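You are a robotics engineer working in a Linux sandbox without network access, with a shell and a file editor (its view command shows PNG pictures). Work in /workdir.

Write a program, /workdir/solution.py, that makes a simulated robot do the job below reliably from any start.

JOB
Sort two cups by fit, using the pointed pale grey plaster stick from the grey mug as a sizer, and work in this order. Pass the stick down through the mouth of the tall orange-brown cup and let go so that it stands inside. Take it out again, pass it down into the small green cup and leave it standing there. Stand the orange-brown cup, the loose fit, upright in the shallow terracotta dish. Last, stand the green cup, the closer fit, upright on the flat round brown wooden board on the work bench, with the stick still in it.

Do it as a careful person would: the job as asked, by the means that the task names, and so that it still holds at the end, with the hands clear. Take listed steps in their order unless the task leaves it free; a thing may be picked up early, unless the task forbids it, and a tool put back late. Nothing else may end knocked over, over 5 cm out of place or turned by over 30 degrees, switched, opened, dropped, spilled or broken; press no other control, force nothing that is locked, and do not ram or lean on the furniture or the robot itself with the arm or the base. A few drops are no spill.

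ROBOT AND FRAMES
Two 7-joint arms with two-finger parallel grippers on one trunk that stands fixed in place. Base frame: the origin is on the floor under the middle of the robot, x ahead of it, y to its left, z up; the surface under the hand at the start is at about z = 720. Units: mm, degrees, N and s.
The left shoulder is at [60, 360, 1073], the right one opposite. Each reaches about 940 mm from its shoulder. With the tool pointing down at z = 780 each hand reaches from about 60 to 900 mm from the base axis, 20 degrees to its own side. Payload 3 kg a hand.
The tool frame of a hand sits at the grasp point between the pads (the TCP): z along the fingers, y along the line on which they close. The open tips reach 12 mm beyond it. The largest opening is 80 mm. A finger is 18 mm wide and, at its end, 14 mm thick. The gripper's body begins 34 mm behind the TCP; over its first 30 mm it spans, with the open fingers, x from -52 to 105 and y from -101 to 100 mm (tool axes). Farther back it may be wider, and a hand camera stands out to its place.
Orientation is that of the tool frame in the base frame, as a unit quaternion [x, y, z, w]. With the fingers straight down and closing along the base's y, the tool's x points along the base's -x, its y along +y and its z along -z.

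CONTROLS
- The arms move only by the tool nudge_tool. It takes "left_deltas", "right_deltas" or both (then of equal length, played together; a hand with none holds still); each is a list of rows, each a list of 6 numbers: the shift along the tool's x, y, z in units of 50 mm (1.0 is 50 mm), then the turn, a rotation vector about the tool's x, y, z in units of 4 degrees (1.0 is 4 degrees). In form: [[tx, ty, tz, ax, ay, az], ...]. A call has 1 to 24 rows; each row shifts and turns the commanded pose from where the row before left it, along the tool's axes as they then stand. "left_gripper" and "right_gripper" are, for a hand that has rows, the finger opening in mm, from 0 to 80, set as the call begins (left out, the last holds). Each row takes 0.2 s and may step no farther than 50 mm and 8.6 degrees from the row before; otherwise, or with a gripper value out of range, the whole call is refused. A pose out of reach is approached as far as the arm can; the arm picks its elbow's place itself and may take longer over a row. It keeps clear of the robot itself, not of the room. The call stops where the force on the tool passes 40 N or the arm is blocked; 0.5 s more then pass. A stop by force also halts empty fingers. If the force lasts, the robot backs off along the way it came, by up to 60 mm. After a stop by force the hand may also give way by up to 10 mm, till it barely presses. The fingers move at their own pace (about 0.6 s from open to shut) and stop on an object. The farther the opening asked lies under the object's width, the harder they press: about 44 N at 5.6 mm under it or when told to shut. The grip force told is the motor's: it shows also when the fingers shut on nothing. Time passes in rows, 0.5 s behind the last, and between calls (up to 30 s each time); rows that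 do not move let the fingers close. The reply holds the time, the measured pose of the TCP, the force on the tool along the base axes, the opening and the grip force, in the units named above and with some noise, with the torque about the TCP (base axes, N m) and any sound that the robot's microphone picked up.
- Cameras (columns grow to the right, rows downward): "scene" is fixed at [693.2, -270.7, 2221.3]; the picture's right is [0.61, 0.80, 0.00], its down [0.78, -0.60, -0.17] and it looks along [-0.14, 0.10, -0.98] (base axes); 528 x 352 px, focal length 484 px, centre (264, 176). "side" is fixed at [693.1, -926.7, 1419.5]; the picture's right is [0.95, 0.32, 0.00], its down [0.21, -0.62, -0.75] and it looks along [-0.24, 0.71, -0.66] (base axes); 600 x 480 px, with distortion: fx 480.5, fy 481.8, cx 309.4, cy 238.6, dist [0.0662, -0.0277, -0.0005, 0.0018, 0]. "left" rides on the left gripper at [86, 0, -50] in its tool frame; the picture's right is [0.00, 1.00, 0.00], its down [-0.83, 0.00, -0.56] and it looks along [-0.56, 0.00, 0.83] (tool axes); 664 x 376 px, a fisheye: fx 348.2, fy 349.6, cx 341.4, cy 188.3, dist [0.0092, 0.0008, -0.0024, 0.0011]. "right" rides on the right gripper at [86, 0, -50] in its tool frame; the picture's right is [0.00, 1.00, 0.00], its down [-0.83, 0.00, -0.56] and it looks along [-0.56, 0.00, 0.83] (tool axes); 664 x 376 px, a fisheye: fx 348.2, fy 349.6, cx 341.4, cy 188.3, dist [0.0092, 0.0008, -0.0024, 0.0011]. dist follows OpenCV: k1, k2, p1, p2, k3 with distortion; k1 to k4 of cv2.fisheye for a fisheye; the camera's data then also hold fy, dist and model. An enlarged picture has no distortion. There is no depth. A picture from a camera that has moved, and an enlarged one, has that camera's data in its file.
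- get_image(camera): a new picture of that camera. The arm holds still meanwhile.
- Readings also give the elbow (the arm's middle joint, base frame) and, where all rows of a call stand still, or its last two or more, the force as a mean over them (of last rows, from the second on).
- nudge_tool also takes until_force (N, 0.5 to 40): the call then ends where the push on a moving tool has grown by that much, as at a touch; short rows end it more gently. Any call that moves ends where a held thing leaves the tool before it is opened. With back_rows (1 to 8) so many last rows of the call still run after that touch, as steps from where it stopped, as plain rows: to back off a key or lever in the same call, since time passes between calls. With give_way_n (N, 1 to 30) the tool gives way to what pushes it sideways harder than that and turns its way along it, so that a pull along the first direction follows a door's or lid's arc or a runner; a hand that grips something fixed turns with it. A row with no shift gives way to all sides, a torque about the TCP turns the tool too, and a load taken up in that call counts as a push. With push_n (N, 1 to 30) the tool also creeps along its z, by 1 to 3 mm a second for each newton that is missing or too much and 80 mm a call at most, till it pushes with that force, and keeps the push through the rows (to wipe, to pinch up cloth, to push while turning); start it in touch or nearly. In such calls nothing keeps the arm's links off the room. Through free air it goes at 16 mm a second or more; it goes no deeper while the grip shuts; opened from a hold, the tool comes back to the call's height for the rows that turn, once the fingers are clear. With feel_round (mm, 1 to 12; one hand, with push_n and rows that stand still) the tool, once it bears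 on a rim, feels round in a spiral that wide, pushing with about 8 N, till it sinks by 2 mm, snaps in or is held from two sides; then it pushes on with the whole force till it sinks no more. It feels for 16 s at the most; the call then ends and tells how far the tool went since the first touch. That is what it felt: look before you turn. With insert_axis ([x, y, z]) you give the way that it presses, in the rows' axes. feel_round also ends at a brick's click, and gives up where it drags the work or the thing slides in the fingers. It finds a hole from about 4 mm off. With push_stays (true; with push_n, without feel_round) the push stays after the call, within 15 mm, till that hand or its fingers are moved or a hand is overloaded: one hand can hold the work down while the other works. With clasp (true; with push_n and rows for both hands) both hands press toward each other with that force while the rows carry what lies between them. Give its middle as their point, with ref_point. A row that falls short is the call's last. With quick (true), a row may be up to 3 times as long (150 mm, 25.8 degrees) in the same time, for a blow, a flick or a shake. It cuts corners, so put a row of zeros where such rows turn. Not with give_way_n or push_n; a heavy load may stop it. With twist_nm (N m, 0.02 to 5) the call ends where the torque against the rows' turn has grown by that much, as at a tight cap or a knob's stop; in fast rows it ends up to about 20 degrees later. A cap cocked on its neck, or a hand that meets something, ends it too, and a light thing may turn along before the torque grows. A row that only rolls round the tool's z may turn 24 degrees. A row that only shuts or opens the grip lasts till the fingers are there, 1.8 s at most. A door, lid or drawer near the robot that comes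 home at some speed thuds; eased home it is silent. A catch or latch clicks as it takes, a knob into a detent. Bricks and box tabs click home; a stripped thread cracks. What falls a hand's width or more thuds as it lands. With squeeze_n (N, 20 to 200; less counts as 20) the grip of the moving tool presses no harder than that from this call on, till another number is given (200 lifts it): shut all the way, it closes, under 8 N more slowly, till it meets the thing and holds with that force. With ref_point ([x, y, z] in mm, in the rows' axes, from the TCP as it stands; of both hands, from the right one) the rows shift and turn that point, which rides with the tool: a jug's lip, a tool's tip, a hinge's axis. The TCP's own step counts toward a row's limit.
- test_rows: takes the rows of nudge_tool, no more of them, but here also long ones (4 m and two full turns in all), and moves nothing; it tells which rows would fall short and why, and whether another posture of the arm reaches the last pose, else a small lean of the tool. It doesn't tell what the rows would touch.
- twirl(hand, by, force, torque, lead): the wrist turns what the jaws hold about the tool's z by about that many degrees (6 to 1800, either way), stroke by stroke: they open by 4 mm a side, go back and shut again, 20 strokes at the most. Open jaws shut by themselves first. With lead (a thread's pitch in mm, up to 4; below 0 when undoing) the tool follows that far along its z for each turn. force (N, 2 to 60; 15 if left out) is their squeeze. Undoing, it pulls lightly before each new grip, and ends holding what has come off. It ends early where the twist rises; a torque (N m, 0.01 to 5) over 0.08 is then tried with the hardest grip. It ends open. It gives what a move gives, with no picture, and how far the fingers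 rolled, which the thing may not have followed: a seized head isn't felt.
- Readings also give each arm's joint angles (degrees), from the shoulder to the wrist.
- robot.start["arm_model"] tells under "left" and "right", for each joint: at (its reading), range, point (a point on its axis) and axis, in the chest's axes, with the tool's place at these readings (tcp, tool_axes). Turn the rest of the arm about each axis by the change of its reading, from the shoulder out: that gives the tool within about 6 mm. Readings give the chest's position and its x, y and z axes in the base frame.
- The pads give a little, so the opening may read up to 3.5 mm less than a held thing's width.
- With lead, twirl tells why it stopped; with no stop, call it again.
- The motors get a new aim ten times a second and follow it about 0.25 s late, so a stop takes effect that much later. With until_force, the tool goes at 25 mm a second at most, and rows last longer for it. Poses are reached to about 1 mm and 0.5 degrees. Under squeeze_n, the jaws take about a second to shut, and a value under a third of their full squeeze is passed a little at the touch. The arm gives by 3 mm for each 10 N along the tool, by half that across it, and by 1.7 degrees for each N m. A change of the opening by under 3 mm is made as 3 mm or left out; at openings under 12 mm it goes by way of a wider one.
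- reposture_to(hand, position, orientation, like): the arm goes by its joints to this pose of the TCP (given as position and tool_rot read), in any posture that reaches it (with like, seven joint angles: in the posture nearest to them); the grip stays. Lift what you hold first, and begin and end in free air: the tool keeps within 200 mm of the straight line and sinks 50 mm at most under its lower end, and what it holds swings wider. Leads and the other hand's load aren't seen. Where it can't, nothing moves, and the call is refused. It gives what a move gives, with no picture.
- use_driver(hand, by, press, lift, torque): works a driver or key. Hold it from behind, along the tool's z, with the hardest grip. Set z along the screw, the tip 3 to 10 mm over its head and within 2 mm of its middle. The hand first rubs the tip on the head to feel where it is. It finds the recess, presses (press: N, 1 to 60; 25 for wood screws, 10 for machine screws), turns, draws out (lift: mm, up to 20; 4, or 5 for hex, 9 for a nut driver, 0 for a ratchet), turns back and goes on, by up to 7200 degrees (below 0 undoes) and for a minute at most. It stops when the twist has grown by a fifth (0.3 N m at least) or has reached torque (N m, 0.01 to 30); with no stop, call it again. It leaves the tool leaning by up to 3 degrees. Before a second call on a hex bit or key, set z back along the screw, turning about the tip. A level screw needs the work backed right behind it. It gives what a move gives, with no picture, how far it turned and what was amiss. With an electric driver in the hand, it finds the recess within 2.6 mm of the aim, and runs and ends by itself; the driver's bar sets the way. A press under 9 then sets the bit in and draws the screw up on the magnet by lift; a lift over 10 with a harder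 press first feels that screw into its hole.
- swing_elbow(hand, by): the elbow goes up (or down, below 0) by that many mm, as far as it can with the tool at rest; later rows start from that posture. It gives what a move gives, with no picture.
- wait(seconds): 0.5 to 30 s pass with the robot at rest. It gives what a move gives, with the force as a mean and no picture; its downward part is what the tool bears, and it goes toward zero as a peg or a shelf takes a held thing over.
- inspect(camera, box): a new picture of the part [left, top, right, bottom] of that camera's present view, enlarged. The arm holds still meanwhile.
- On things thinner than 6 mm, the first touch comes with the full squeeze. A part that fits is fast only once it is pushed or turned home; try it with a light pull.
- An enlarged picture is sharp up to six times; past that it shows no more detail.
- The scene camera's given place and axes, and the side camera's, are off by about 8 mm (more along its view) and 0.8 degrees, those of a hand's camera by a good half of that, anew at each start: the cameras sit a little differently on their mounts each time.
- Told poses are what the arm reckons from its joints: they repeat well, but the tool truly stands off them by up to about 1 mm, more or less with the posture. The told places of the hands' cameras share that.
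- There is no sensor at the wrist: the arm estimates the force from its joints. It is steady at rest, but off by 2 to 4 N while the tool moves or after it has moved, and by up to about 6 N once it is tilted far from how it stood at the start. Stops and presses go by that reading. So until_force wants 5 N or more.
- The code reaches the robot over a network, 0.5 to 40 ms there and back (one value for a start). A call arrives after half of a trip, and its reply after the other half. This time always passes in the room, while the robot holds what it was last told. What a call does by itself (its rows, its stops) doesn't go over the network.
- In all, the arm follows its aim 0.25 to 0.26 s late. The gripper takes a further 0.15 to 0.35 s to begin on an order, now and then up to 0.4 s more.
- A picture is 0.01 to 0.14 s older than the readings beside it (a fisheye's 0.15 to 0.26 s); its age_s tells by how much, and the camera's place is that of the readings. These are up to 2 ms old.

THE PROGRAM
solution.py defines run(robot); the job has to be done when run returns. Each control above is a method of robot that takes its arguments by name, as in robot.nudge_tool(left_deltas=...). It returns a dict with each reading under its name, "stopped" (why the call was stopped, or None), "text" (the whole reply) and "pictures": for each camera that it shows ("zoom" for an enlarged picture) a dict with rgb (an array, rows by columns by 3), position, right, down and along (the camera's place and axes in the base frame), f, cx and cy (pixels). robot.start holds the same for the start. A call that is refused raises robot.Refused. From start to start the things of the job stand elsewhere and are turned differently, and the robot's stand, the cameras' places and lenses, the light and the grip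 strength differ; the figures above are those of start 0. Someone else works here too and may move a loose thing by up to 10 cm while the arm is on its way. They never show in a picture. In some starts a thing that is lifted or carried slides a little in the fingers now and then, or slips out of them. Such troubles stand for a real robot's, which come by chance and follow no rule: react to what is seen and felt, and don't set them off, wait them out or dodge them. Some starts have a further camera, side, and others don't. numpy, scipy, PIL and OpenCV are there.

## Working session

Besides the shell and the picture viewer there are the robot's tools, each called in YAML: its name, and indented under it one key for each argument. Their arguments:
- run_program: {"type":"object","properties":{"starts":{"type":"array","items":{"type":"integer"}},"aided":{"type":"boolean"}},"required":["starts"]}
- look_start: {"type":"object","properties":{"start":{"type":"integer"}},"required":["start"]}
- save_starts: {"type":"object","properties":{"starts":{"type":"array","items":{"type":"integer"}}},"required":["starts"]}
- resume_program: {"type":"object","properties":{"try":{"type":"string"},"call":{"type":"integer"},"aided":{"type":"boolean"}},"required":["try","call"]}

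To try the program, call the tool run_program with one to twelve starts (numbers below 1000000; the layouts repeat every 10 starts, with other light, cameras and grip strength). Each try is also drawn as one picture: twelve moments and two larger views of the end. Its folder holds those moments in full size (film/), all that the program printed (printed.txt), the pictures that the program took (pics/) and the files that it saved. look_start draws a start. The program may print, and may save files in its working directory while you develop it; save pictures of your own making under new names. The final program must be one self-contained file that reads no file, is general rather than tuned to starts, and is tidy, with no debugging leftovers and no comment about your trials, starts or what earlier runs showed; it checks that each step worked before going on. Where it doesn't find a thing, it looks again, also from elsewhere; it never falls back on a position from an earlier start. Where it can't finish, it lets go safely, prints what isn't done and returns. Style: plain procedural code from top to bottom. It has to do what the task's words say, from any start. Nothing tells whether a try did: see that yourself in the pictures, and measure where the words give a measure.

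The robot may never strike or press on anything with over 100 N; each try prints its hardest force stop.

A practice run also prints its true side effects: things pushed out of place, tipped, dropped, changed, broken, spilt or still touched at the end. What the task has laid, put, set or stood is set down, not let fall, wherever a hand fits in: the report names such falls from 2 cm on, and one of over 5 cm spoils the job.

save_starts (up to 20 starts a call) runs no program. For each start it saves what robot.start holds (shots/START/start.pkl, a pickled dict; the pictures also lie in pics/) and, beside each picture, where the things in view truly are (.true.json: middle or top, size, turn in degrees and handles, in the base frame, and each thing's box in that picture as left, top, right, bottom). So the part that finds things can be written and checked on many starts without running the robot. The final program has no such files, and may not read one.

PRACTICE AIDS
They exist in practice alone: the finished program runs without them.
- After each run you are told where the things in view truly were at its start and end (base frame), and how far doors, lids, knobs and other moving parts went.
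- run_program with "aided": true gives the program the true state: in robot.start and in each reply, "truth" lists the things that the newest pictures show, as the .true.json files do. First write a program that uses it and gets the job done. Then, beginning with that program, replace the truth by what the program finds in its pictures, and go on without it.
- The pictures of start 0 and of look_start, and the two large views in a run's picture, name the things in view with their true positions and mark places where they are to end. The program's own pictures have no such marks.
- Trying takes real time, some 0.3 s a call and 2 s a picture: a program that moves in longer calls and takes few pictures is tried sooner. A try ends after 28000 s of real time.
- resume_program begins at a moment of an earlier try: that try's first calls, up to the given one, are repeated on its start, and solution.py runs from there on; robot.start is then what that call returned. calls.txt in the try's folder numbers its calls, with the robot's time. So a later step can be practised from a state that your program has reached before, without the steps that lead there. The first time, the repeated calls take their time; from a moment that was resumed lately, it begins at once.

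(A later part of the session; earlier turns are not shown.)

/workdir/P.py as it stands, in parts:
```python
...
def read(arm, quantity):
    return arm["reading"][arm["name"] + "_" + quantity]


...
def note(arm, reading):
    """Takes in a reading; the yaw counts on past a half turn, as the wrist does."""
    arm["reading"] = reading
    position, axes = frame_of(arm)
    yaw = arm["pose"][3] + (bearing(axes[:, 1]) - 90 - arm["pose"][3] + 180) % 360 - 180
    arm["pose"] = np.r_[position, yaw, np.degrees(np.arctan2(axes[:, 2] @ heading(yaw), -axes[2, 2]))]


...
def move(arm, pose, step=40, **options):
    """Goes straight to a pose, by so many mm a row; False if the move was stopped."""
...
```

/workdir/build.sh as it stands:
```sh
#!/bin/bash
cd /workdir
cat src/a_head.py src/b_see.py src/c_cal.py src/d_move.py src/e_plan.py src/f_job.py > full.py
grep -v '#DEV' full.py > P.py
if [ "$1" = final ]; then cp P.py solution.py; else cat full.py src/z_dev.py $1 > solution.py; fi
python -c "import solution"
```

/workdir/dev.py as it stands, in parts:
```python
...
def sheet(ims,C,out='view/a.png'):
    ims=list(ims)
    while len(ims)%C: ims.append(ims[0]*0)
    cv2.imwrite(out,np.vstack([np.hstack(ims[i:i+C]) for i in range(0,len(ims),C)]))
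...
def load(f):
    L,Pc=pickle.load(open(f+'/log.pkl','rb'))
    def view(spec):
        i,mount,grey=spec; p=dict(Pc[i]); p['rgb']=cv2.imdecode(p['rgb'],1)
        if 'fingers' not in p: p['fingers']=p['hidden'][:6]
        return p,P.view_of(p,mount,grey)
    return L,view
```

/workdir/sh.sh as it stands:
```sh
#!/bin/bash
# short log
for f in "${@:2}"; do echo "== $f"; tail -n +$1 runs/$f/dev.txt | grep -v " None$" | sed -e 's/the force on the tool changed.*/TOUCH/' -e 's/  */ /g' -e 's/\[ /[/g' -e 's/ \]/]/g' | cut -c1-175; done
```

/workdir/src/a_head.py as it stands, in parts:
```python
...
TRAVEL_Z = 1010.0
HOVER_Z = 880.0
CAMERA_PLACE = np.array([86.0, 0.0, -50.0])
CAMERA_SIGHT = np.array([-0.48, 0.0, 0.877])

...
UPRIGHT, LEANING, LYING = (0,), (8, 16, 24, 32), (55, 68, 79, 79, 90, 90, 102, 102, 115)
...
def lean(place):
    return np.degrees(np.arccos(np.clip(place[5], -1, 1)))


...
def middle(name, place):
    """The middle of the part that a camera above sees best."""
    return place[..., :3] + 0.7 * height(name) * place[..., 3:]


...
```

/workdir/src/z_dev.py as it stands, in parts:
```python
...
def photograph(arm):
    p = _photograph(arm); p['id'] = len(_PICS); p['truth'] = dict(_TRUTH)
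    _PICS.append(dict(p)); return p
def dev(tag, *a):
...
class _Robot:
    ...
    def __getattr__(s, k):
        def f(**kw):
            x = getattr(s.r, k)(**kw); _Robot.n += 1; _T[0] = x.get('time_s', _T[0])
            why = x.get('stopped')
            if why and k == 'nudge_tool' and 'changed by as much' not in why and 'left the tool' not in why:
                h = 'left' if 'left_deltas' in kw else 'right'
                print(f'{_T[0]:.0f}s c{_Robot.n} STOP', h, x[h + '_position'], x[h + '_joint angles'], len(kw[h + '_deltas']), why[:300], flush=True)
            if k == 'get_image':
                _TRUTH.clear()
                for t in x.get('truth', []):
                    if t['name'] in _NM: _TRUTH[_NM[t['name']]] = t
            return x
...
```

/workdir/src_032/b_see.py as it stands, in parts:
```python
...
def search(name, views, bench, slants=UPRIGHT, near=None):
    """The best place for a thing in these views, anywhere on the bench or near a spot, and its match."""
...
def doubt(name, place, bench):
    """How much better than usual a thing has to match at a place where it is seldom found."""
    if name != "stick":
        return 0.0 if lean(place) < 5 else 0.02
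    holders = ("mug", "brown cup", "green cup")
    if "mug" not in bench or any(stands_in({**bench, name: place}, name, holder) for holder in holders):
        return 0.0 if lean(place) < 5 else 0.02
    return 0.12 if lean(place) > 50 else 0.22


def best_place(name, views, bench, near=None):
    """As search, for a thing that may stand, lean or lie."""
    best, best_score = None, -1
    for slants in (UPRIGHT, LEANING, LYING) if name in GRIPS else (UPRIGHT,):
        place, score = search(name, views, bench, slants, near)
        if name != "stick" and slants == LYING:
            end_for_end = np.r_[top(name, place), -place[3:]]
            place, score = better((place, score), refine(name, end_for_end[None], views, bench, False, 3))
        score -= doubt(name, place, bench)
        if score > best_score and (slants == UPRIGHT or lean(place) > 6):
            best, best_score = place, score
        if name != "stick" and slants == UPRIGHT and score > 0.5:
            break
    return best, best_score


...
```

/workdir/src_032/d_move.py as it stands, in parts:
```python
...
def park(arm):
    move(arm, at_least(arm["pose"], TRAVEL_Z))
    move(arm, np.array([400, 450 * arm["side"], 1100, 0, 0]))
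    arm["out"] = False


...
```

resume_program:
  try: "034_start82"
  call: 194
  aided: true

```text
start 82: the program ran to its end; ended at 268 s after 11 calls; force stops 0; side effects: none; picture: runs/035_start82/film.png
truly, at the start (base frame, mm): plaster stopper middle [630.0, -100.0, 782.0], turned -90.0 degrees; brown bisque cup middle [572.0, -296.0, 769.0], turned -82.0 degrees; green cup middle [642.0, -17.0, 751.0], turned 141.0 degrees; terracotta dish middle [632.0, -578.0, 740.0], turned 8.0 degrees; round bat middle [607.0, 241.0, 724.0], turned -33.0 degrees; grey mug middle [649.0, -100.0, 749.0], turned 0.0 degrees
truly, at the end (base frame, mm): plaster stopper middle [605.0, 247.0, 792.0], turned -54.0 degrees; brown bisque cup middle [631.0, -579.0, 776.0], turned -81.0 degrees; green cup middle [607.0, 240.0, 760.0], turned 173.0 degrees; terracotta dish middle [632.0, -578.0, 740.0], turned 8.0 degrees; round bat middle [607.0, 241.0, 724.0], turned -33.0 degrees; water pail middle [878.0, 308.0, 907.0], turned -90.0 degrees; grey mug middle [649.0, -100.0, 749.0], turned 0.0 degrees; wheel speed knob middle [872.0, 515.0, 836.0], turned to 0.0 degrees (shut 0.0, open 200.0)
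truly, parts that move: wheel speed knob turns from 0 (shut) to 200 (open) degrees: 0 at the start, 0 to 0 on the way, 0 at the end; wheel direction switch turns from 14 (shut) to -14 (open) degrees: 14 at the start, 14 to 14 on the way, 14 at the end; wheel power switch turns from 14 (shut) to -14 (open) degrees: 14 at the start, 14 to 14 on the way, 14 at the end; banding wheel head turns from 0 (shut) to 360 (open) degrees: -0 at the start, -0 to -0 on the way, -0 at the end; mister trigger turns from 0 (shut) to 20 (open) degrees: -0 at the start, -0 to -0 on the way, -0 at the end
left [ 400.3  449.5 1099.4   -0.1    0.1] [5.4, -38.6, -17.7, 148.8, -11.6, 68.8, -4.4] [-73.1, 397.9, 1369.2]
right [552.7 256.5 880.6 162.5 -56. ] [50.1, 57.7, 17.8, 68.4, -79.8, 70.1, -62.3] [239.1, -107.1, 1176.0]
True [552.4 256.4 988.9 162.6 -56. ] [49.3, 48.0, 19.3, 70.4, -75.6, 73.4, -69.4] time_s: 261.7
left_position: [400.2, 449.4, 1099.5]
left_tool_rot: [0.001, 1.0, -0.001, 0.001]
left_contact_force: [0.9, 0.1, -1.0]
left_torque: [-0.08, 0.01, -0.09]
left_gripper_width: 80.1
left_grip_force: 0.1
left_joint angles: [5.4, -38.6, -17.7, 148.8, -11.6, 68.8, -4.4]
left_elbow: [-73.1, 397.9, 1369.2]
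right_position: [552.4, 256.4, 988.9]
right_tool_rot: [0.873, -0.134, 0.464, 0.07]
right_contact_force: [0.8, -1.4, -0.6]
right_torque: [0.0, 0.1, 0.13]
right_gripper_width: 68.3
right_gri
False [552.1 251.3 989.2 161.6 -55.5] [49.0, 47.5, 19.4, 71.1, -74.8, 73.9, -69.1] time_s: 267.5
left_position: [400.3, 449.5, 1099.4]
left_tool_rot: [0.001, 1.0, -0.001, 0.001]
left_contact_force: [0.9, 0.1, -1.1]
left_torque: [-0.09, 0.0, -0.04]
left_gripper_width: 80.1
left_grip_force: 0.0
left_joint angles: [5.4, -38.6, -17.7, 148.8, -11.6, 68.8, -4.4]
left_elbow: [-73.1, 397.9, 1369.2]
right_position: [552.1, 251.3, 989.2]
right_tool_rot: [0.874, -0.142, 0.46, 0.074]
right_contact_force: [1.7, -1.4, 0.5]
right_torque: [-0.07, 0.22, 0.1]
right_gripper_width: 68.3
right_gri
True [ 400.3  449.5 1099.4   -0.1    0.1] time_s: 268.2
left_position: [400.3, 449.5, 1099.4]
left_tool_rot: [0.001, 1.0, -0.001, 0.001]
left_contact_force: [0.9, 0.2, -1.1]
left_torque: [-0.09, 0.01, -0.06]
left_gripper_width: 80.1
left_grip_force: 0.1
left_joint angles: [5.4, -38.6, -17.7, 148.8, -11.6, 68.8, -4.4]
left_elbow: [-73.1, 397.9, 1369.2]
left hand out of reach, approached as far as the arm can: row 1 (row 1: the arm would me
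```

```bash
cd /workdir && ls shots | head -30; python - <<'E'
import cv2,numpy as np
a=cv2.imread('start0/pics/000_scene.png'); b=cv2.imread('start0/pics/000_side.png')
print(a.shape,b.shape)
a=cv2.resize(a,None,fx=b.shape[0]/a.shape[0],fy=b.shape[0]/a.shape[0])
cv2.imwrite('view/a.png',np.hstack([a[:b.shape[0]],b]))
E
```

```text
0
1
10
11
12
13
14
15
16
17
18
19
2
3
4
5
6
7
8
9
(352, 528, 3) (480, 600, 3)
```

View /workdir/view/a.png

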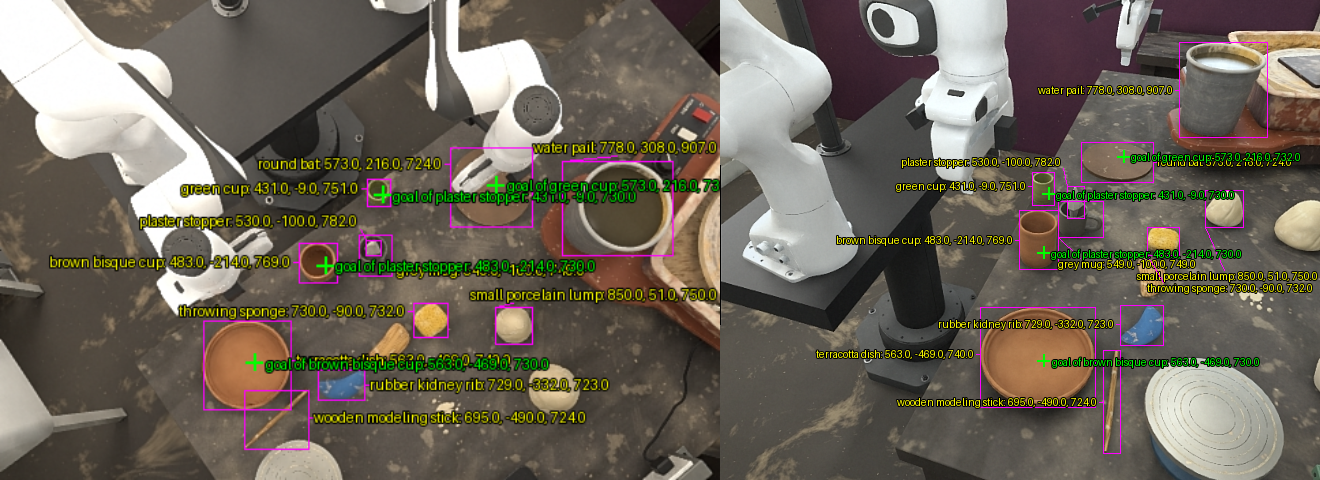

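```bash
cd /workdir && python - <<'E'
p='src/z_dev.py'; s=open(p).read()
s=s.replace("""            why = x.get('stopped')
""","""            why = x.get('stopped') or (x['text'][x['text'].find('out of reach'):] if 'out of reach' in x.get('text', '') else None)
""")
open(p,'w').write(s)
E
cat > src/x_park.py <<'E'

def run(robot):
    arms = [dict(robot=robot, name=name, side=side, pose=np.zeros(5), out=True, load={}, failed=[])
            for name, side in (("left", 1), ("right", -1))]
    for arm, other in (arms, arms[::-1]):
        arm["other"] = other
        note(arm, robot.start)
    for arm in arms:
        s = arm["side"]
        move(arm, np.array([400, 450 * s, 1100, 0, 0]))
        print(move(arm, np.array([400, 450 * s, 1100, -90 * s, 0])), arm["pose"])
        move(arm, np.array([400, 450 * s, 1100, 90 * s, 0]))
        print(move(arm, np.array([400, 450 * s, 1150, 90 * s, 45])), arm["pose"]); photograph(arm)
        print(move(arm, np.array([300, 450 * s, 1250, 90 * s, 45])), arm["pose"]); photograph(arm)
        move(arm, np.array([400, 450 * s, 1100, 0, 0]))
E
./build.sh src/x_park.py
```

```text
(no output)
```

run_program:
  starts: [82]
  aided: true

```text
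start 82: the program ran to its end; ended at 41 s after 22 calls; force stops 0; side effects: none; picture: runs/036_start82/film.png
truly, at the start (base frame, mm): plaster stopper middle [630.0, -100.0, 782.0], turned -90.0 degrees; brown bisque cup middle [572.0, -296.0, 769.0], turned -82.0 degrees; green cup middle [642.0, -17.0, 751.0], turned 141.0 degrees; terracotta dish middle [632.0, -578.0, 740.0], turned 8.0 degrees; round bat middle [607.0, 241.0, 724.0], turned -33.0 degrees; grey mug middle [649.0, -100.0, 749.0], turned 0.0 degrees
truly, at the end (base frame, mm): plaster stopper middle [630.0, -100.0, 782.0], turned -90.0 degrees; brown bisque cup middle [572.0, -296.0, 769.0], turned -82.0 degrees; green cup middle [642.0, -17.0, 751.0], turned 141.0 degrees; terracotta dish middle [632.0, -578.0, 740.0], turned 8.0 degrees; round bat middle [607.0, 241.0, 724.0], turned -33.0 degrees
True [ 401.6  450.2 1100.2  -90.    -0.2]
True [ 400.5  449.3 1149.8   89.8   44.7]
True [ 299.7  449.6 1249.6   90.2   45.2]
True [ 400.1 -449.9 1099.6   90.2   -0.5]
True [ 400.  -449.7 1150.   -89.9   44.5]
True [ 300.5 -450.  1249.7  -89.9   45.2]
```

```bash
cd /workdir && python - <<'E'
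import glob,cv2,dev,numpy as np
fs=sorted(f for f in glob.glob('runs/036_start82/pics/*.png') if not f.split('/')[-1].startswith('000'))
print(fs)
dev.sheet([cv2.imread(f) for f in fs],2)
E
```

```text
['runs/036_start82/pics/009_left.png', 'runs/036_start82/pics/013_left.png', 'runs/036_start82/pics/023_right.png', 'runs/036_start82/pics/027_right.png']
```

View /workdir/view/a.png

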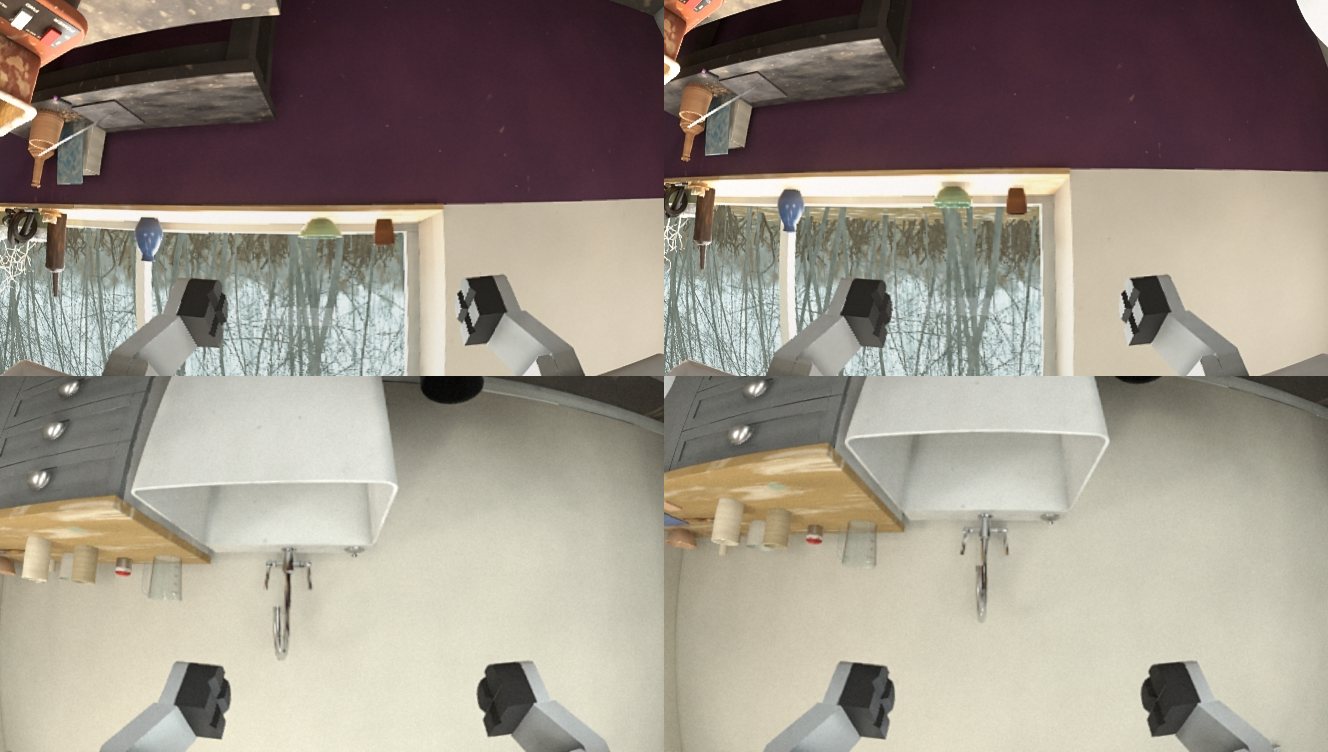

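```bash
cd /workdir && python - <<'E'
p='src/a_head.py'; s=open(p).read()
s=s.replace('''HOVER_Z = 880.0
''','''HOVER_Z = 880.0
PARKING = np.array([350.0, 620.0, 1200.0, 0.0, 0.0])
''')
open(p,'w').write(s)
p='src/d_move.py'; s=open(p).read()
s=s.replace('''move(arm, np.array([400, 450 * arm["side"], 1100, 0, 0]))''','''move(arm, PARKING * [1, arm["side"], 1, 1, 1])''')
open(p,'w').write(s)
p='src/b_see.py'; s=open(p).read()
s=s.replace('''(slants == UPRIGHT or lean(place) > 6)''','''(slants == UPRIGHT or 6 < lean(place) < 130)''')
open(p,'w').write(s)
E
./build.sh; diff -r src src_032 | grep -c '^<'; python - <<'E'
# Margins between the upright fit and the other fits for upright cups, on the logged views
import dev,P,numpy as np,glob
rows=[]
for f in sorted(glob.glob('runs/03[34]_*')):
    L,view=dev.load(f)
    for k,e in enumerate(L):
        if e['tag']=='locate' and 'cup' in e['name'] and e['score']<0.53:
            vs=[view(s)[1] for s in e['views']]; n=e['name']; o=[]
            for sl in (P.UPRIGHT,P.LEANING,P.LYING):
                pl,sc=P.search(n,vs,e['bench'],sl,P.middle(n,e['place'])); o.append(f"{P.lean(pl):.0f}:{sc:.2f}")
            print(f[5:],k,n,*o)
E
```

```text
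13
033_start105 33 green cup 0:0.53 2:0.53 3:0.50
033_start62 23 green cup 0:0.36 15:0.53 165:0.50
033_start67 27 green cup 0:0.53 1:0.53 179:0.45
033_start70 26 brown cup 0:0.51 38:0.48 37:0.48
033_start70 32 brown cup 0:0.52 38:0.48 38:0.48
033_start72 21 brown cup 0:0.52 37:0.45 142:0.45
033_start72 25 green cup 0:0.47 2:0.48 116:0.47
033_start72 27 brown cup 0:0.51 28:0.43 39:0.44
033_start73 22 green cup 0:0.48 1:0.49 1:0.49
033_start73 26 green cup 0:0.49 1:0.49 13:0.39
033_start73 30 green cup 0:0.47 1:0.47 0:0.47
033_start73 32 brown cup 0:0.53 36:0.50 36:0.50
033_start74 18 brown cup 0:0.53 39:0.46 40:0.47
033_start74 22 green cup 0:0.42 1:0.43 1:0.43
033_start75 22 brown cup 0:0.51 37:0.48 37:0.48
033_start75 26 green cup 0:0.51 1:0.51 174:0.41
033_start75 28 brown cup 0:0.52 37:0.47 35:0.47
033_start76 18 brown cup 0:0.51 35:0.47 35:0.47
033_start76 19 green cup 0:0.52 1:0.52 178:0.49
033_start76 22 green cup 0:0.47 2:0.47 108:0.44
033_start76 24 brown cup 0:0.51 36:0.46 39:0.45
033_start77 22 green cup 0:0.50 1:0.50 1:0.50
033_start79 21 green cup 0:0.49 1:0.49 105:0.26
034_start80 22 green cup 0:0.50 1:0.51 1:0.51
034_start81 30 green cup 0:0.50 0:0.50 0:0.50
034_start82 22 green cup 0:0.45 6:0.46 108:0.46
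034_start84 29 green cup 0:0.48 1:0.49 1:0.49
034_start86 19 green cup 0:0.51 1:0.51 152:0.31
034_start86 22 green cup 0:0.50 1:0.50 117:0.46
034_start89 22 green cup 0:0.52 0:0.52 176:0.44
034_start90 22 green cup 0:0.52 1:0.52 1:0.52
034_start91 18 brown cup 0:0.53 36:0.47 38:0.48
034_start91 22 green cup 0:0.48 0:0.48 0:0.48
034_start91 24 brown cup 0:0.52 35:0.48 35:0.48
```

```bash
cd /workdir && cat > t20.py <<'E'
import dev,P,numpy as np,glob,sys,pickle
from multiprocessing import Pool
def one(f):
    out=[]
    try: L,view=dev.load(f)
    except Exception: return out
    for k,e in enumerate(L):
        if e['tag']=='locate' and 'cup' in e['name'] and 'bench' in e:
            p,_=view(e['views'][-1]); t=p.get('truth',{}).get(e['name'])
            if not t: continue
            tilt=t.get('tilt') or 0
            if tilt<5 and e['score']>0.51: continue
            vs=[view(s)[1] for s in e['views']]; n=e['name']; o=[]
            for sl in (P.UPRIGHT,P.LEANING,P.LYING):
                pl,sc=P.search(n,vs,e['bench'],sl,P.middle(n,e['place'])); o.append((round(P.lean(pl)),round(sc,2)))
            out.append((f[5:],k,n,tilt,o))
    return out
if __name__=='__main__':
    fs=[f for f in sorted(glob.glob('runs/0[23]*')) if f[5:8]>='022']
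    R=sum(Pool(2).map(one,fs),[]); pickle.dump(R,open('t20.pkl','wb'))
    for r in R:
        if r[3]>=5: print(*r)
    for n in ('green cup','brown cup'):
        d=[(round(max([s for l,s in r[4][1:] if 6<l<130]+[0])-r[4][0][1],2),r[4][0][1],r[0]) for r in R if r[3]<5 and r[2]==n]
        print(n,len(d),[(float(a),float(b),c) for a,b,c in sorted(d)[-6:]])
E
OMP_NUM_THREADS=1 timeout 570 python t20.py | sed 's/np.float64//g'
```

```text
024_start35 10 brown cup 88 [(0, (0.26)), (91, (0.47)), (91, (0.47))]
024_start39 11 brown cup 88 [(0, (0.23)), (50, (0.29)), (92, (0.51))]
024_start39 12 brown cup 88 [(0, (0.27)), (43, (0.33)), (87, (0.49))]
024_start39 15 brown cup 88 [(0, (0.27)), (87, (0.49)), (87, (0.49))]
025_start35 10 brown cup 89 [(0, (0.23)), (55, (0.34)), (91, (0.48))]
025_start35 11 brown cup 89 [(0, (0.28)), (36, (0.3)), (91, (0.5))]
025_start35 14 brown cup 90 [(0, (0.29)), (89, (0.68)), (89, (0.68))]
025_start39 12 brown cup 90 [(0, (0.25)), (89, (0.66)), (89, (0.66))]
025_start39 13 brown cup 90 [(0, (0.18)), (90, (0.68)), (89, (0.68))]
025_start39 17 brown cup 89 [(0, (0.26)), (89, (0.66)), (89, (0.66))]
027_start44 15 green cup 16 [(0, (0.36)), (16, (0.55)), (163, (0.52))]
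027_start45 15 green cup 13 [(0, (0.37)), (12, (0.48)), (170, (0.47))]
027_start46 14 green cup 17 [(0, (0.32)), (17, (0.51)), (167, (0.5))]
027_start47 16 green cup 15 [(0, (0.36)), (15, (0.53)), (170, (0.51))]
028_start44 15 green cup 15 [(0, (0.35)), (15, (0.53)), (172, (0.51))]
028_start44 19 green cup 12 [(0, (0.4)), (12, (0.54)), (171, (0.53))]
028_start45 15 green cup 88 [(0, (0.29)), (87, (0.64)), (87, (0.64))]
028_start45 16 green cup 88 [(0, (0.3)), (88, (0.66)), (88, (0.66))]
028_start46 14 green cup 17 [(0, (0.34)), (17, (0.52)), (168, (0.5))]
028_start46 18 green cup 13 [(0, (0.37)), (13, (0.51)), (173, (0.5))]
028_start47 16 green cup 15 [(0, (0.37)), (15, (0.53)), (171, (0.53))]
029_start45 15 green cup 88 [(0, (0.31)), (88, (0.65)), (88, (0.65))]
029_start45 16 green cup 88 [(0, (0.29)), (88, (0.66)), (88, (0.66))]
029_start45 18 green cup 88 [(0, (0.32)), (24, (0.39)), (89, (0.66))]
029_start45 20 green cup 88 [(0, (0.31)), (94, (0.61)), (94, (0.61))]
029_start45 22 green cup 88 [(0, (0.3)), (93, (0.61)), (89, (0.64))]
029_start48 15 green cup 13 [(0, (0.37)), (13, (0.52)), (169, (0.51))]
029_start49 15 green cup 88 [(0, (0.32)), (55, (0.47)), (89, (0.7))]
029_start49 16 green cup 88 [(0, (0.3)), (89, (0.69)), (89, (0.69))]
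029_start50 15 green cup 88 [(0, (0.31)), (88, (0.63)), (88, (0.64))]
029_start50 16 green cup 88 [(0, (0.3)), (17, (0.36)), (89, (0.65))]
029_start50 18 green cup 88 [(0, (0.32)), (89, (0.65)), (89, (0.65))]
029_start50 20 green cup 88 [(0, (0.29)), (89, (0.64)), (89, (0.64))]
033_start62 23 green cup 15 [(0, (0.36)), (15, (0.53)), (163, (0.5))]
green cup 29 [(-0.01, 0.48, '030_start52'), (-0.01, 0.49, '032_start66'), (-0.01, 0.5, '034_start86'), (0.0, 0.47, '030_start56'), (0.0, 0.47, '033_start72'), (0.01, 0.45, '034_start82')]
brown cup 8 [(-0.05, 0.51, '025_start30'), (-0.04, 0.49, '032_start68'), (-0.04, 0.5, '025_start30'), (-0.04, 0.5, '032_start68'), (-0.03, 0.51, '033_start70'), (-0.02, 0.51, '025_start35')]
```

```bash
cd /workdir && python - <<'E'
p='src/b_see.py'; s=open(p).read()
s=s.replace('''    if name != "stick":
        return 0.0 if lean(place) < 5 else 0.02
''','''    if name != "stick":
        return 0.0 if lean(place) < 5 else 0.06
''')
open(p,'w').write(s)
E
./build.sh; grep -n -A10 "^def doubt" solution.py
```

```text
371:def doubt(name, place, bench):
372-    """How much better than usual a thing has to match at a place where it is seldom found."""
373-    if name != "stick":
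374-        return 0.0 if lean(place) < 5 else 0.06
375-    holders = ("mug", "brown cup", "green cup")
376-    if "mug" not in bench or any(stands_in({**bench, name: place}, name, holder) for holder in holders):
377-        return 0.0 if lean(place) < 5 else 0.02
378-    return 0.12 if lean(place) > 50 else 0.22
379-
380-
381-def best_place(name, views, bench, near=None):
```

run_program:
  starts: [82,92,93,94,95,96,97,98,99,12]
  aided: true

```text
start 82: the program ran to its end; ended at 351 s after 252 calls; force stops 0; side effects: none; picture: runs/037_start82/film.png
truly, at the start (base frame, mm): plaster stopper middle [630.0, -100.0, 782.0], turned -90.0 degrees; brown bisque cup middle [572.0, -296.0, 769.0], turned -82.0 degrees; green cup middle [642.0, -17.0, 751.0], turned 141.0 degrees; terracotta dish middle [632.0, -578.0, 740.0], turned 8.0 degrees; round bat middle [607.0, 241.0, 724.0], turned -33.0 degrees; grey mug middle [649.0, -100.0, 749.0], turned 0.0 degrees
truly, at the end (base frame, mm): plaster stopper middle [608.0, 247.0, 792.0], turned -57.0 degrees; brown bisque cup middle [632.0, -579.0, 776.0], turned -81.0 degrees; green cup middle [607.0, 240.0, 760.0], turned 168.0 degrees; terracotta dish middle [632.0, -578.0, 740.0], turned 8.0 degrees; round bat middle [607.0, 241.0, 724.0], turned -33.0 degrees
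truly, parts that move: wheel speed knob turns from 0 (shut) to 200 (open) degrees: 0 at the start, 0 to 0 on the way, 0 at the end; wheel direction switch turns from 14 (shut) to -14 (open) degrees: 14 at the start, 14 to 14 on the way, 14 at the end; wheel power switch turns from 14 (shut) to -14 (open) degrees: 14 at the start, 14 to 14 on the way, 14 at the end; banding wheel head turns from 0 (shut) to 360 (open) degrees: -0 at the start, -0 to -0 on the way, -0 at the end; mister trigger turns from 0 (shut) to 20 (open) degrees: -0 at the start, -0 to -0 on the way, -0 at the end
Done: the brown cup stands in the dish, the green cup with the stick on the board.

start 92: the program ran to its end; ended at 316 s after 220 calls; force stops 0; side effects: none; picture: runs/037_start92/film.png
truly, at the start (base frame, mm): plaster stopper middle [630.0, -100.0, 782.0], turned -90.0 degrees; brown bisque cup middle [572.0, -296.0, 769.0], turned -82.0 degrees; green cup middle [642.0, -17.0, 751.0], turned 141.0 degrees; terracotta dish middle [632.0, -578.0, 740.0], turned 8.0 degrees; round bat middle [607.0, 241.0, 724.0], turned -33.0 degrees; grey mug middle [649.0, -100.0, 749.0], turned 0.0 degrees
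truly, at the end (base frame, mm): plaster stopper middle [613.0, 243.0, 792.0], turned -47.0 degrees; brown bisque cup middle [631.0, -582.0, 776.0], turned -77.0 degrees; green cup middle [607.0, 241.0, 760.0], turned 171.0 degrees; terracotta dish middle [632.0, -578.0, 740.0], turned 8.0 degrees; round bat middle [607.0, 241.0, 724.0], turned -33.0 degrees
truly, parts that move: wheel speed knob turns from 0 (shut) to 200 (open) degrees: 0 at the start, 0 to 0 on the way, 0 at the end; wheel direction switch turns from 14 (shut) to -14 (open) degrees: 14 at the start, 14 to 14 on the way, 14 at the end; wheel power switch turns from 14 (shut) to -14 (open) degrees: 14 at the start, 14 to 14 on the way, 14 at the end; banding wheel head turns from 0 (shut) to 360 (open) degrees: -0 at the start, -0 to -0 on the way, -0 at the end; mister trigger turns from 0 (shut) to 20 (open) degrees: -0 at the start, -0 to -0 on the way, -0 at the end
Done: the brown cup stands in the dish, the green cup with the stick on the board.

start 93: the program ran to its end; ended at 314 s after 220 calls; force stops 0; side effects: none; picture: runs/037_start93/film.png
truly, at the start (base frame, mm): plaster stopper middle [580.0, -50.0, 782.0], turned -90.0 degrees; brown bisque cup middle [592.0, -197.0, 769.0], turned -83.0 degrees; green cup middle [480.0, 46.0, 751.0], turned 80.0 degrees; terracotta dish middle [562.0, -465.0, 740.0], turned 155.0 degrees; round bat middle [635.0, 306.0, 724.0], turned 83.0 degrees; water pail middle [829.0, 358.0, 907.0], turned -90.0 degrees; wooden modeling stick middle [745.0, -440.0, 724.0], turned -85.0 degrees; rubber kidney rib middle [779.0, -282.0, 723.0], turned -110.0 degrees; grey mug middle [599.0, -50.0, 749.0], turned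 0.0 degrees; banding wheel head middle [880.0, -470.0, 796.0], turned to -0.0 degrees (shut 0.0, open 360.0); small porcelain lump middle [900.0, 101.0, 750.0]; wooden rib middle [773.0, -149.0, 723.0], turned -78.0 degrees
truly, at the end (base frame, mm): plaster stopper middle [638.0, 308.0, 792.0], turned -109.0 degrees; brown bisque cup middle [562.0, -467.0, 776.0], turned -81.0 degrees; green cup middle [634.0, 304.0, 760.0], turned 71.0 degrees; terracotta dish middle [562.0, -465.0, 740.0], turned 155.0 degrees; round bat middle [635.0, 306.0, 724.0], turned 83.0 degrees
truly, parts that move: banding wheel head turns from 0 (shut) to 360 (open) degrees: -0 at the start, -0 to -0 on the way, -0 at the end; wheel speed knob turns from 0 (shut) to 200 (open) degrees: 0 at the start, 0 to 0 on the way, 0 at the end; wheel direction switch turns from 14 (shut) to -14 (open) degrees: 14 at the start, 14 to 14 on the way, 14 at the end; wheel power switch turns from 14 (shut) to -14 (open) degrees: 14 at the start, 14 to 14 on the way, 14 at the end; mister trigger turns from 0 (shut) to 20 (open) degrees: -0 at the start, -0 to -0 on the way, -0 at the end
Done: the brown cup stands in the dish, the green cup with the stick on the board.

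start 94: the program ran to its end; ended at 330 s after 230 calls; force stops 0; side effects: none; picture: runs/037_start94/film.png
truly, at the start (base frame, mm): plaster stopper middle [630.0, -50.0, 782.0], turned -90.0 degrees; brown bisque cup middle [576.0, -262.0, 769.0], turned 127.0 degrees; green cup middle [666.0, 32.0, 751.0], turned -10.0 degrees; terracotta dish middle [635.0, -521.0, 740.0], turned -33.0 degrees; round bat middle [648.0, 338.0, 724.0], turned 48.0 degrees; grey mug middle [649.0, -50.0, 749.0], turned 0.0 degrees; water pail middle [879.0, 358.0, 907.0], turned -90.0 degrees; throwing sponge middle [830.0, -40.0, 732.0]
truly, at the end (base frame, mm): plaster stopper middle [648.0, 333.0, 791.0], turned -32.0 degrees; brown bisque cup middle [637.0, -520.0, 776.0], turned 129.0 degrees; green cup middle [647.0, 338.0, 760.0], turned 7.0 degrees; terracotta dish middle [635.0, -521.0, 740.0], turned -33.0 degrees; round bat middle [648.0, 338.0, 724.0], turned 48.0 degrees
truly, parts that move: wheel speed knob turns from 0 (shut) to 200 (open) degrees: 0 at the start, 0 to 0 on the way, 0 at the end; wheel direction switch turns from 14 (shut) to -14 (open) degrees: 14 at the start, 14 to 14 on the way, 14 at the end; wheel power switch turns from 14 (shut) to -14 (open) degrees: 14 at the start, 14 to 14 on the way, 14 at the end; banding wheel head turns from 0 (shut) to 360 (open) degrees: -0 at the start, -0 to -0 on the way, -0 at the end; mister trigger turns from 0 (shut) to 20 (open) degrees: -0 at the start, -0 to -0 on the way, -0 at the end
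Done: the brown cup stands in the dish, the green cup with the stick on the board.

start 95: the program ran to its end; ended at 304 s after 220 calls; force stops 0; side effects: none; picture: runs/037_start95/film.png
truly, at the start (base frame, mm): plaster stopper middle [580.0, -50.0, 782.0], turned -90.0 degrees; brown bisque cup middle [561.0, -291.0, 769.0], turned 41.0 degrees; green cup middle [500.0, -26.0, 751.0], turned -94.0 degrees; terracotta dish middle [579.0, -472.0, 740.0], turned 97.0 degrees; round bat middle [679.0, 167.0, 724.0], turned 120.0 degrees; water pail middle [829.0, 358.0, 907.0], turned -90.0 degrees; grey mug middle [599.0, -50.0, 749.0], turned 0.0 degrees; throwing sponge middle [780.0, -40.0, 732.0]; small porcelain lump middle [900.0, 101.0, 750.0]
truly, at the end (base frame, mm): plaster stopper middle [672.0, 171.0, 792.0], turned -92.0 degrees; brown bisque cup middle [579.0, -470.0, 776.0], turned 40.0 degrees; green cup middle [678.0, 167.0, 760.0], turned -100.0 degrees; terracotta dish middle [579.0, -472.0, 740.0], turned 97.0 degrees; round bat middle [679.0, 167.0, 724.0], turned 120.0 degrees
truly, parts that move: wheel speed knob turns from 0 (shut) to 200 (open) degrees: 0 at the start, 0 to 0 on the way, 0 at the end; wheel direction switch turns from 14 (shut) to -14 (open) degrees: 14 at the start, 14 to 14 on the way, 14 at the end; wheel power switch turns from 14 (shut) to -14 (open) degrees: 14 at the start, 14 to 14 on the way, 14 at the end; banding wheel head turns from 0 (shut) to 360 (open) degrees: -0 at the start, -0 to -0 on the way, -0 at the end; mister trigger turns from 0 (shut) to 20 (open) degrees: -0 at the start, -0 to -0 on the way, -0 at the end
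Done: the brown cup stands in the dish, the green cup with the stick on the board.

start 96: the program ran to its end; ended at 311 s after 220 calls; force stops 0; side effects: none; picture: runs/037_start96/film.png
truly, at the start (base frame, mm): plaster stopper middle [580.0, -50.0, 782.0], turned -90.0 degrees; brown bisque cup middle [624.0, -203.0, 769.0], turned -77.0 degrees; green cup middle [699.0, -4.0, 751.0], turned 140.0 degrees; terracotta dish middle [601.0, -487.0, 740.0], turned -3.0 degrees; round bat middle [612.0, 304.0, 724.0], turned -30.0 degrees; water pail middle [828.0, 358.0, 907.0], turned -90.0 degrees; grey mug middle [599.0, -50.0, 749.0], turned 0.0 degrees; throwing sponge middle [780.0, -40.0, 732.0]
truly, at the end (base frame, mm): plaster stopper middle [612.0, 296.0, 792.0], turned -82.0 degrees; brown bisque cup middle [601.0, -488.0, 776.0], turned -75.0 degrees; green cup middle [609.0, 302.0, 760.0], turned 142.0 degrees; terracotta dish middle [601.0, -487.0, 740.0], turned -3.0 degrees; round bat middle [612.0, 304.0, 724.0], turned -30.0 degrees
truly, parts that move: wheel speed knob turns from 0 (shut) to 200 (open) degrees: 0 at the start, 0 to 0 on the way, 0 at the end; wheel direction switch turns from 14 (shut) to -14 (open) degrees: 14 at the start, 14 to 14 on the way, 14 at the end; wheel power switch turns from 14 (shut) to -14 (open) degrees: 14 at the start, 14 to 14 on the way, 14 at the end; banding wheel head turns from 0 (shut) to 360 (open) degrees: -0 at the start, -0 to -0 on the way, -0 at the end; mister trigger turns from 0 (shut) to 20 (open) degrees: -0 at the start, -0 to -0 on the way, -0 at the end
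Done: the brown cup stands in the dish, the green cup with the stick on the board.

start 97: the program ran to its end; ended at 306 s after 220 calls; force stops 0; side effects: none; picture: runs/037_start97/film.png
truly, at the start (base frame, mm): plaster stopper middle [580.0, 0.0, 782.0], turned -90.0 degrees; brown bisque cup middle [505.0, -209.0, 769.0], turned -31.0 degrees; green cup middle [612.0, 132.0, 751.0], turned -48.0 degrees; terracotta dish middle [554.0, -420.0, 740.0], turned -42.0 degrees; round bat middle [624.0, 337.0, 724.0], turned 74.0 degrees; water pail middle [829.0, 408.0, 907.0], turned -90.0 degrees; grey mug middle [599.0, 0.0, 749.0], turned 0.0 degrees
truly, at the end (base frame, mm): plaster stopper middle [617.0, 340.0, 792.0], turned -99.0 degrees; brown bisque cup middle [554.0, -420.0, 776.0], turned -24.0 degrees; green cup middle [623.0, 338.0, 760.0], turned -68.0 degrees; terracotta dish middle [554.0, -420.0, 740.0], turned -42.0 degrees; round bat middle [624.0, 337.0, 724.0], turned 74.0 degrees
truly, parts that move: wheel speed knob turns from 0 (shut) to 200 (open) degrees: 0 at the start, 0 to 0 on the way, 0 at the end; wheel direction switch turns from 14 (shut) to -14 (open) degrees: 14 at the start, 14 to 14 on the way, 14 at the end; wheel power switch turns from 14 (shut) to -14 (open) degrees: 14 at the start, 14 to 14 on the way, 14 at the end; banding wheel head turns from 0 (shut) to 360 (open) degrees: -0 at the start, -0 to -0 on the way, -0 at the end
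Done: the brown cup stands in the dish, the green cup with the stick on the board.

start 98: the program ran to its end; ended at 322 s after 229 calls; force stops 0; side effects: none; picture: runs/037_start98/film.png
truly, at the start (base frame, mm): plaster stopper middle [580.0, -50.0, 782.0], turned -90.0 degrees; brown bisque cup middle [640.0, -188.0, 769.0], turned 57.0 degrees; green cup middle [688.0, 85.0, 751.0], turned 108.0 degrees; terracotta dish middle [572.0, -425.0, 740.0], turned 8.0 degrees; round bat middle [576.0, 473.0, 724.0], turned -1.0 degrees; water pail middle [828.0, 358.0, 907.0], turned -90.0 degrees; wooden modeling stick middle [745.0, -440.0, 724.0], turned -85.0 degrees; rubber kidney rib middle [779.0, -282.0, 723.0], turned -110.0 degrees; grey mug middle [599.0, -50.0, 749.0], turned 0.0 degrees
truly, at the end (base frame, mm): plaster stopper middle [581.0, 472.0, 792.0], turned -82.0 degrees; brown bisque cup middle [572.0, -426.0, 776.0], turned 54.0 degrees; green cup middle [574.0, 472.0, 760.0], turned 123.0 degrees; terracotta dish middle [572.0, -425.0, 740.0], turned 8.0 degrees; round bat middle [576.0, 473.0, 724.0], turned -1.0 degrees
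truly, parts that move: wheel speed knob turns from 0 (shut) to 200 (open) degrees: 0 at the start, 0 to 0 on the way, 0 at the end; wheel direction switch turns from 14 (shut) to -14 (open) degrees: 14 at the start, 14 to 14 on the way, 14 at the end; wheel power switch turns from 14 (shut) to -14 (open) degrees: 14 at the start, 14 to 14 on the way, 14 at the end; banding wheel head turns from 0 (shut) to 360 (open) degrees: -0 at the start, -0 to -0 on the way, -0 at the end; mister trigger turns from 0 (shut) to 20 (open) degrees: -0 at the start, -0 to -0 on the way, -0 at the end
Done: the brown cup stands in the dish, the green cup with the stick on the board.

start 99: the program ran to its end; ended at 312 s after 225 calls; force stops 0; side effects: none; picture: runs/037_start99/film.png
truly, at the start (base frame, mm): plaster stopper middle [630.0, -50.0, 782.0], turned -90.0 degrees; brown bisque cup middle [568.0, -162.0, 769.0], turned 133.0 degrees; green cup middle [558.0, 42.0, 751.0], turned 61.0 degrees; terracotta dish middle [604.0, -347.0, 740.0], turned -167.0 degrees; round bat middle [708.0, 380.0, 724.0], turned -75.0 degrees; grey mug middle [649.0, -50.0, 749.0], turned 0.0 degrees; water pail middle [879.0, 358.0, 907.0], turned -90.0 degrees; rubber kidney rib middle [829.0, -282.0, 723.0], turned -110.0 degrees
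truly, at the end (base frame, mm): plaster stopper middle [709.0, 385.0, 792.0], turned -96.0 degrees; brown bisque cup middle [652.0, -382.0, 776.0], turned 131.0 degrees; green cup middle [707.0, 379.0, 760.0], turned 55.0 degrees; terracotta dish middle [652.0, -381.0, 740.0], turned -167.0 degrees; round bat middle [708.0, 380.0, 724.0], turned -75.0 degrees
truly, parts that move: wheel speed knob turns from 0 (shut) to 200 (open) degrees: 0 at the start, 0 to 0 on the way, 0 at the end; wheel direction switch turns from 14 (shut) to -14 (open) degrees: 14 at the start, 14 to 14 on the way, 14 at the end; wheel power switch turns from 14 (shut) to -14 (open) degrees: 14 at the start, 14 to 14 on the way, 14 at the end; banding wheel head turns from 0 (shut) to 360 (open) degrees: -0 at the start, -0 to -0 on the way, -0 at the end
Done: the brown cup stands in the dish, the green cup with the stick on the board.

start 12: the program ran to its end; ended at 309 s after 220 calls; force stops 0; side effects: none; picture: runs/037_start12/film.png
truly, at the start (base frame, mm): plaster stopper middle [630.0, -100.0, 782.0], turned -90.0 degrees; brown bisque cup middle [572.0, -296.0, 769.0], turned -82.0 degrees; green cup middle [642.0, -17.0, 751.0], turned 141.0 degrees; terracotta dish middle [632.0, -578.0, 740.0], turned 8.0 degrees; round bat middle [607.0, 241.0, 724.0], turned -33.0 degrees; water pail middle [879.0, 308.0, 907.0], turned -90.0 degrees; grey mug middle [649.0, -100.0, 749.0], turned 0.0 degrees; throwing sponge middle [830.0, -90.0, 732.0]; small porcelain lump middle [950.0, 51.0, 750.0]
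truly, at the end (base frame, mm): plaster stopper middle [604.0, 247.0, 792.0], turned -56.0 degrees; brown bisque cup middle [632.0, -579.0, 776.0], turned -80.0 degrees; green cup middle [605.0, 240.0, 760.0], turned 168.0 degrees; terracotta dish middle [632.0, -578.0, 740.0], turned 8.0 degrees; round bat middle [607.0, 241.0, 724.0], turned -33.0 degrees
truly, parts that move: wheel speed knob turns from 0 (shut) to 200 (open) degrees: 0 at the start, 0 to 0 on the way, 0 at the end; wheel direction switch turns from 14 (shut) to -14 (open) degrees: 14 at the start, 14 to 14 on the way, 14 at the end; wheel power switch turns from 14 (shut) to -14 (open) degrees: 14 at the start, 14 to 14 on the way, 14 at the end; banding wheel head turns from 0 (shut) to 360 (open) degrees: -0 at the start, -0 to -0 on the way, -0 at the end; mister trigger turns from 0 (shut) to 20 (open) degrees: -0 at the start, -0 to -0 on the way, -0 at the end
Done: the brown cup stands in the dish, the green cup with the stick on the board.
```

```bash
cd /workdir && grep -H "STOP\|failed" runs/037_*/dev.txt | sed 's/runs.037_//; s/  */ /g' | cut -c1-330; grep -c . runs/037_*/dev.txt | tr '\n' ' '; python - <<'E'
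import numpy as np,glob,pickle
for f in sorted(glob.glob('runs/037*/log.pkl')):
    L,Pc=pickle.load(open(f,'rb'))
    for k,e in enumerate(L):
        if e['tag']=='locate':
            ps=[Pc[s[0]] for s in e['views']]
            d=np.linalg.norm(np.array(ps[0]['position'])-ps[1]['position'])
            if d<60: print(f,k,e['name'],round(d))
E
./sh.sh 26 037_start99 | cut -c1-150 | head -12
```

```text
start82/dev.txt:99s c65 carry failed right [ 630.5 -100.3 896.2 29.4 -0.1] w 21.0 0.1 F [-0.5, 1.2, -1.3] the held thing left the tool; the commanded p
runs/037_start12/dev.txt:45 runs/037_start82/dev.txt:52 runs/037_start92/dev.txt:45 runs/037_start93/dev.txt:45 runs/037_start94/dev.txt:48 runs/037_start95/dev.txt:45 runs/037_start96/dev.txt:45 runs/037_start97/dev.txt:45 runs/037_start98/dev.txt:45 runs/037_start99/dev.txt:46 == 037_start99
170s c123 locate #14 stick [558.2 41.1 726.] 0.65 err [0.2 0.1 -1.] 
179s c129 locate #15 brown cup [568.1 -162.1 720.] 0.69 err [0.1 -0.1 0.] 
179s c131 plan brown cup dish right (90, (0, -36, 0), 0, 28, 7, 0.0, 0) [584. -194.3 810. 26.3 0.]
188s c136 confirm #16 brown cup [567.7 -162. 720.] 0.67 err [-0.3 -0. 0.] 
193s c140 take brown cup True (90, (0, -36, 0), 0, 28, 7, 0.0, 0) [583.7 -194.3 810. 26.3 0.] right [583.2 -194.5 810.4 26.3 0.3] w 27.8 0.1 F [0.3, 0
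196s c141 shut brown cup right [583.3 -195.1 811. 26.5 0.2] w 5.4 24.5 F [0.7, 1.8, 0.6] 
201s c146 confirm #17 dish [651.9 -380.4 720.] 0.60 err [-0.1 0.6 0.] 
205s c151 confirm #18 dish [652. -380.1 720.] 0.60 err [0. 0.9 0.] 
212s c155 lower [665.5 -414. 818. 23. 0.2] right [665.4 -414.1 818. 23.2 0.4] w 5.4 24.6 F [-1.1, 0.0, -1.0] TOUCH
225s c167 locate #19 brown cup [651.7 -381.1 727.] 0.55 err [-0.3 0.9 0.] 
239s c175 locate #20 green cup [558.2 41.8 720.] 0.54 err [0.2 -0.2 0.] 
```

```bash
cd /workdir && ./build.sh final && grep -n -i "dev\b\|#DEV\|truth\|open(\|pickle" solution.py; awk 'length>120' solution.py | wc -l; wc -l solution.py; python -m pyflakes solution.py 2>&1 | head -5; diff sol_031.py solution.py; md5sum solution.py; cp solution.py sol_038.py
```

```text
0
1165 solution.py
python3.13: No module named pyflakes
23a24
> PARKING = np.array([350.0, 620.0, 1200.0, 0.0, 0.0])
79a81,82
> # How far a thing can slide down between the pads and still hang there.
> SLIDE = {"stick": 13, "brown cup": 21, "green cup": 28}
371c374
<         return 0.0 if lean(place) < 5 else 0.02
---
>         return 0.0 if lean(place) < 5 else 0.06
387c390
<         if score > best_score and (slants == UPRIGHT or lean(place) > 6):
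---
>         if score > best_score and (slants == UPRIGHT or 6 < lean(place) < 130):
598c601
<     move(arm, np.array([400, 450 * arm["side"], 1100, 0, 0]))
---
>     move(arm, PARKING * [1, arm["side"], 1, 1, 1])
891c894
<     z = max([BENCH_Z + 10, *tops]) + 18 + span
---
>     z = max([BENCH_Z + 10, *tops]) + 5 + SLIDE[name] + span
993c996
< def lower(arm, pose):
---
> def lower(arm, name, pose):
998c1001
<     return still_held(arm) and -7 < arm["pose"][2] - pose[2] < 13
---
>     return still_held(arm) and -7 < arm["pose"][2] - pose[2] < SLIDE[name]
1022c1025
<         if lower(arm, exact):
---
>         if lower(arm, name, exact):
e6cffde5a0bd95538e364516c34d0a03  solution.py
```

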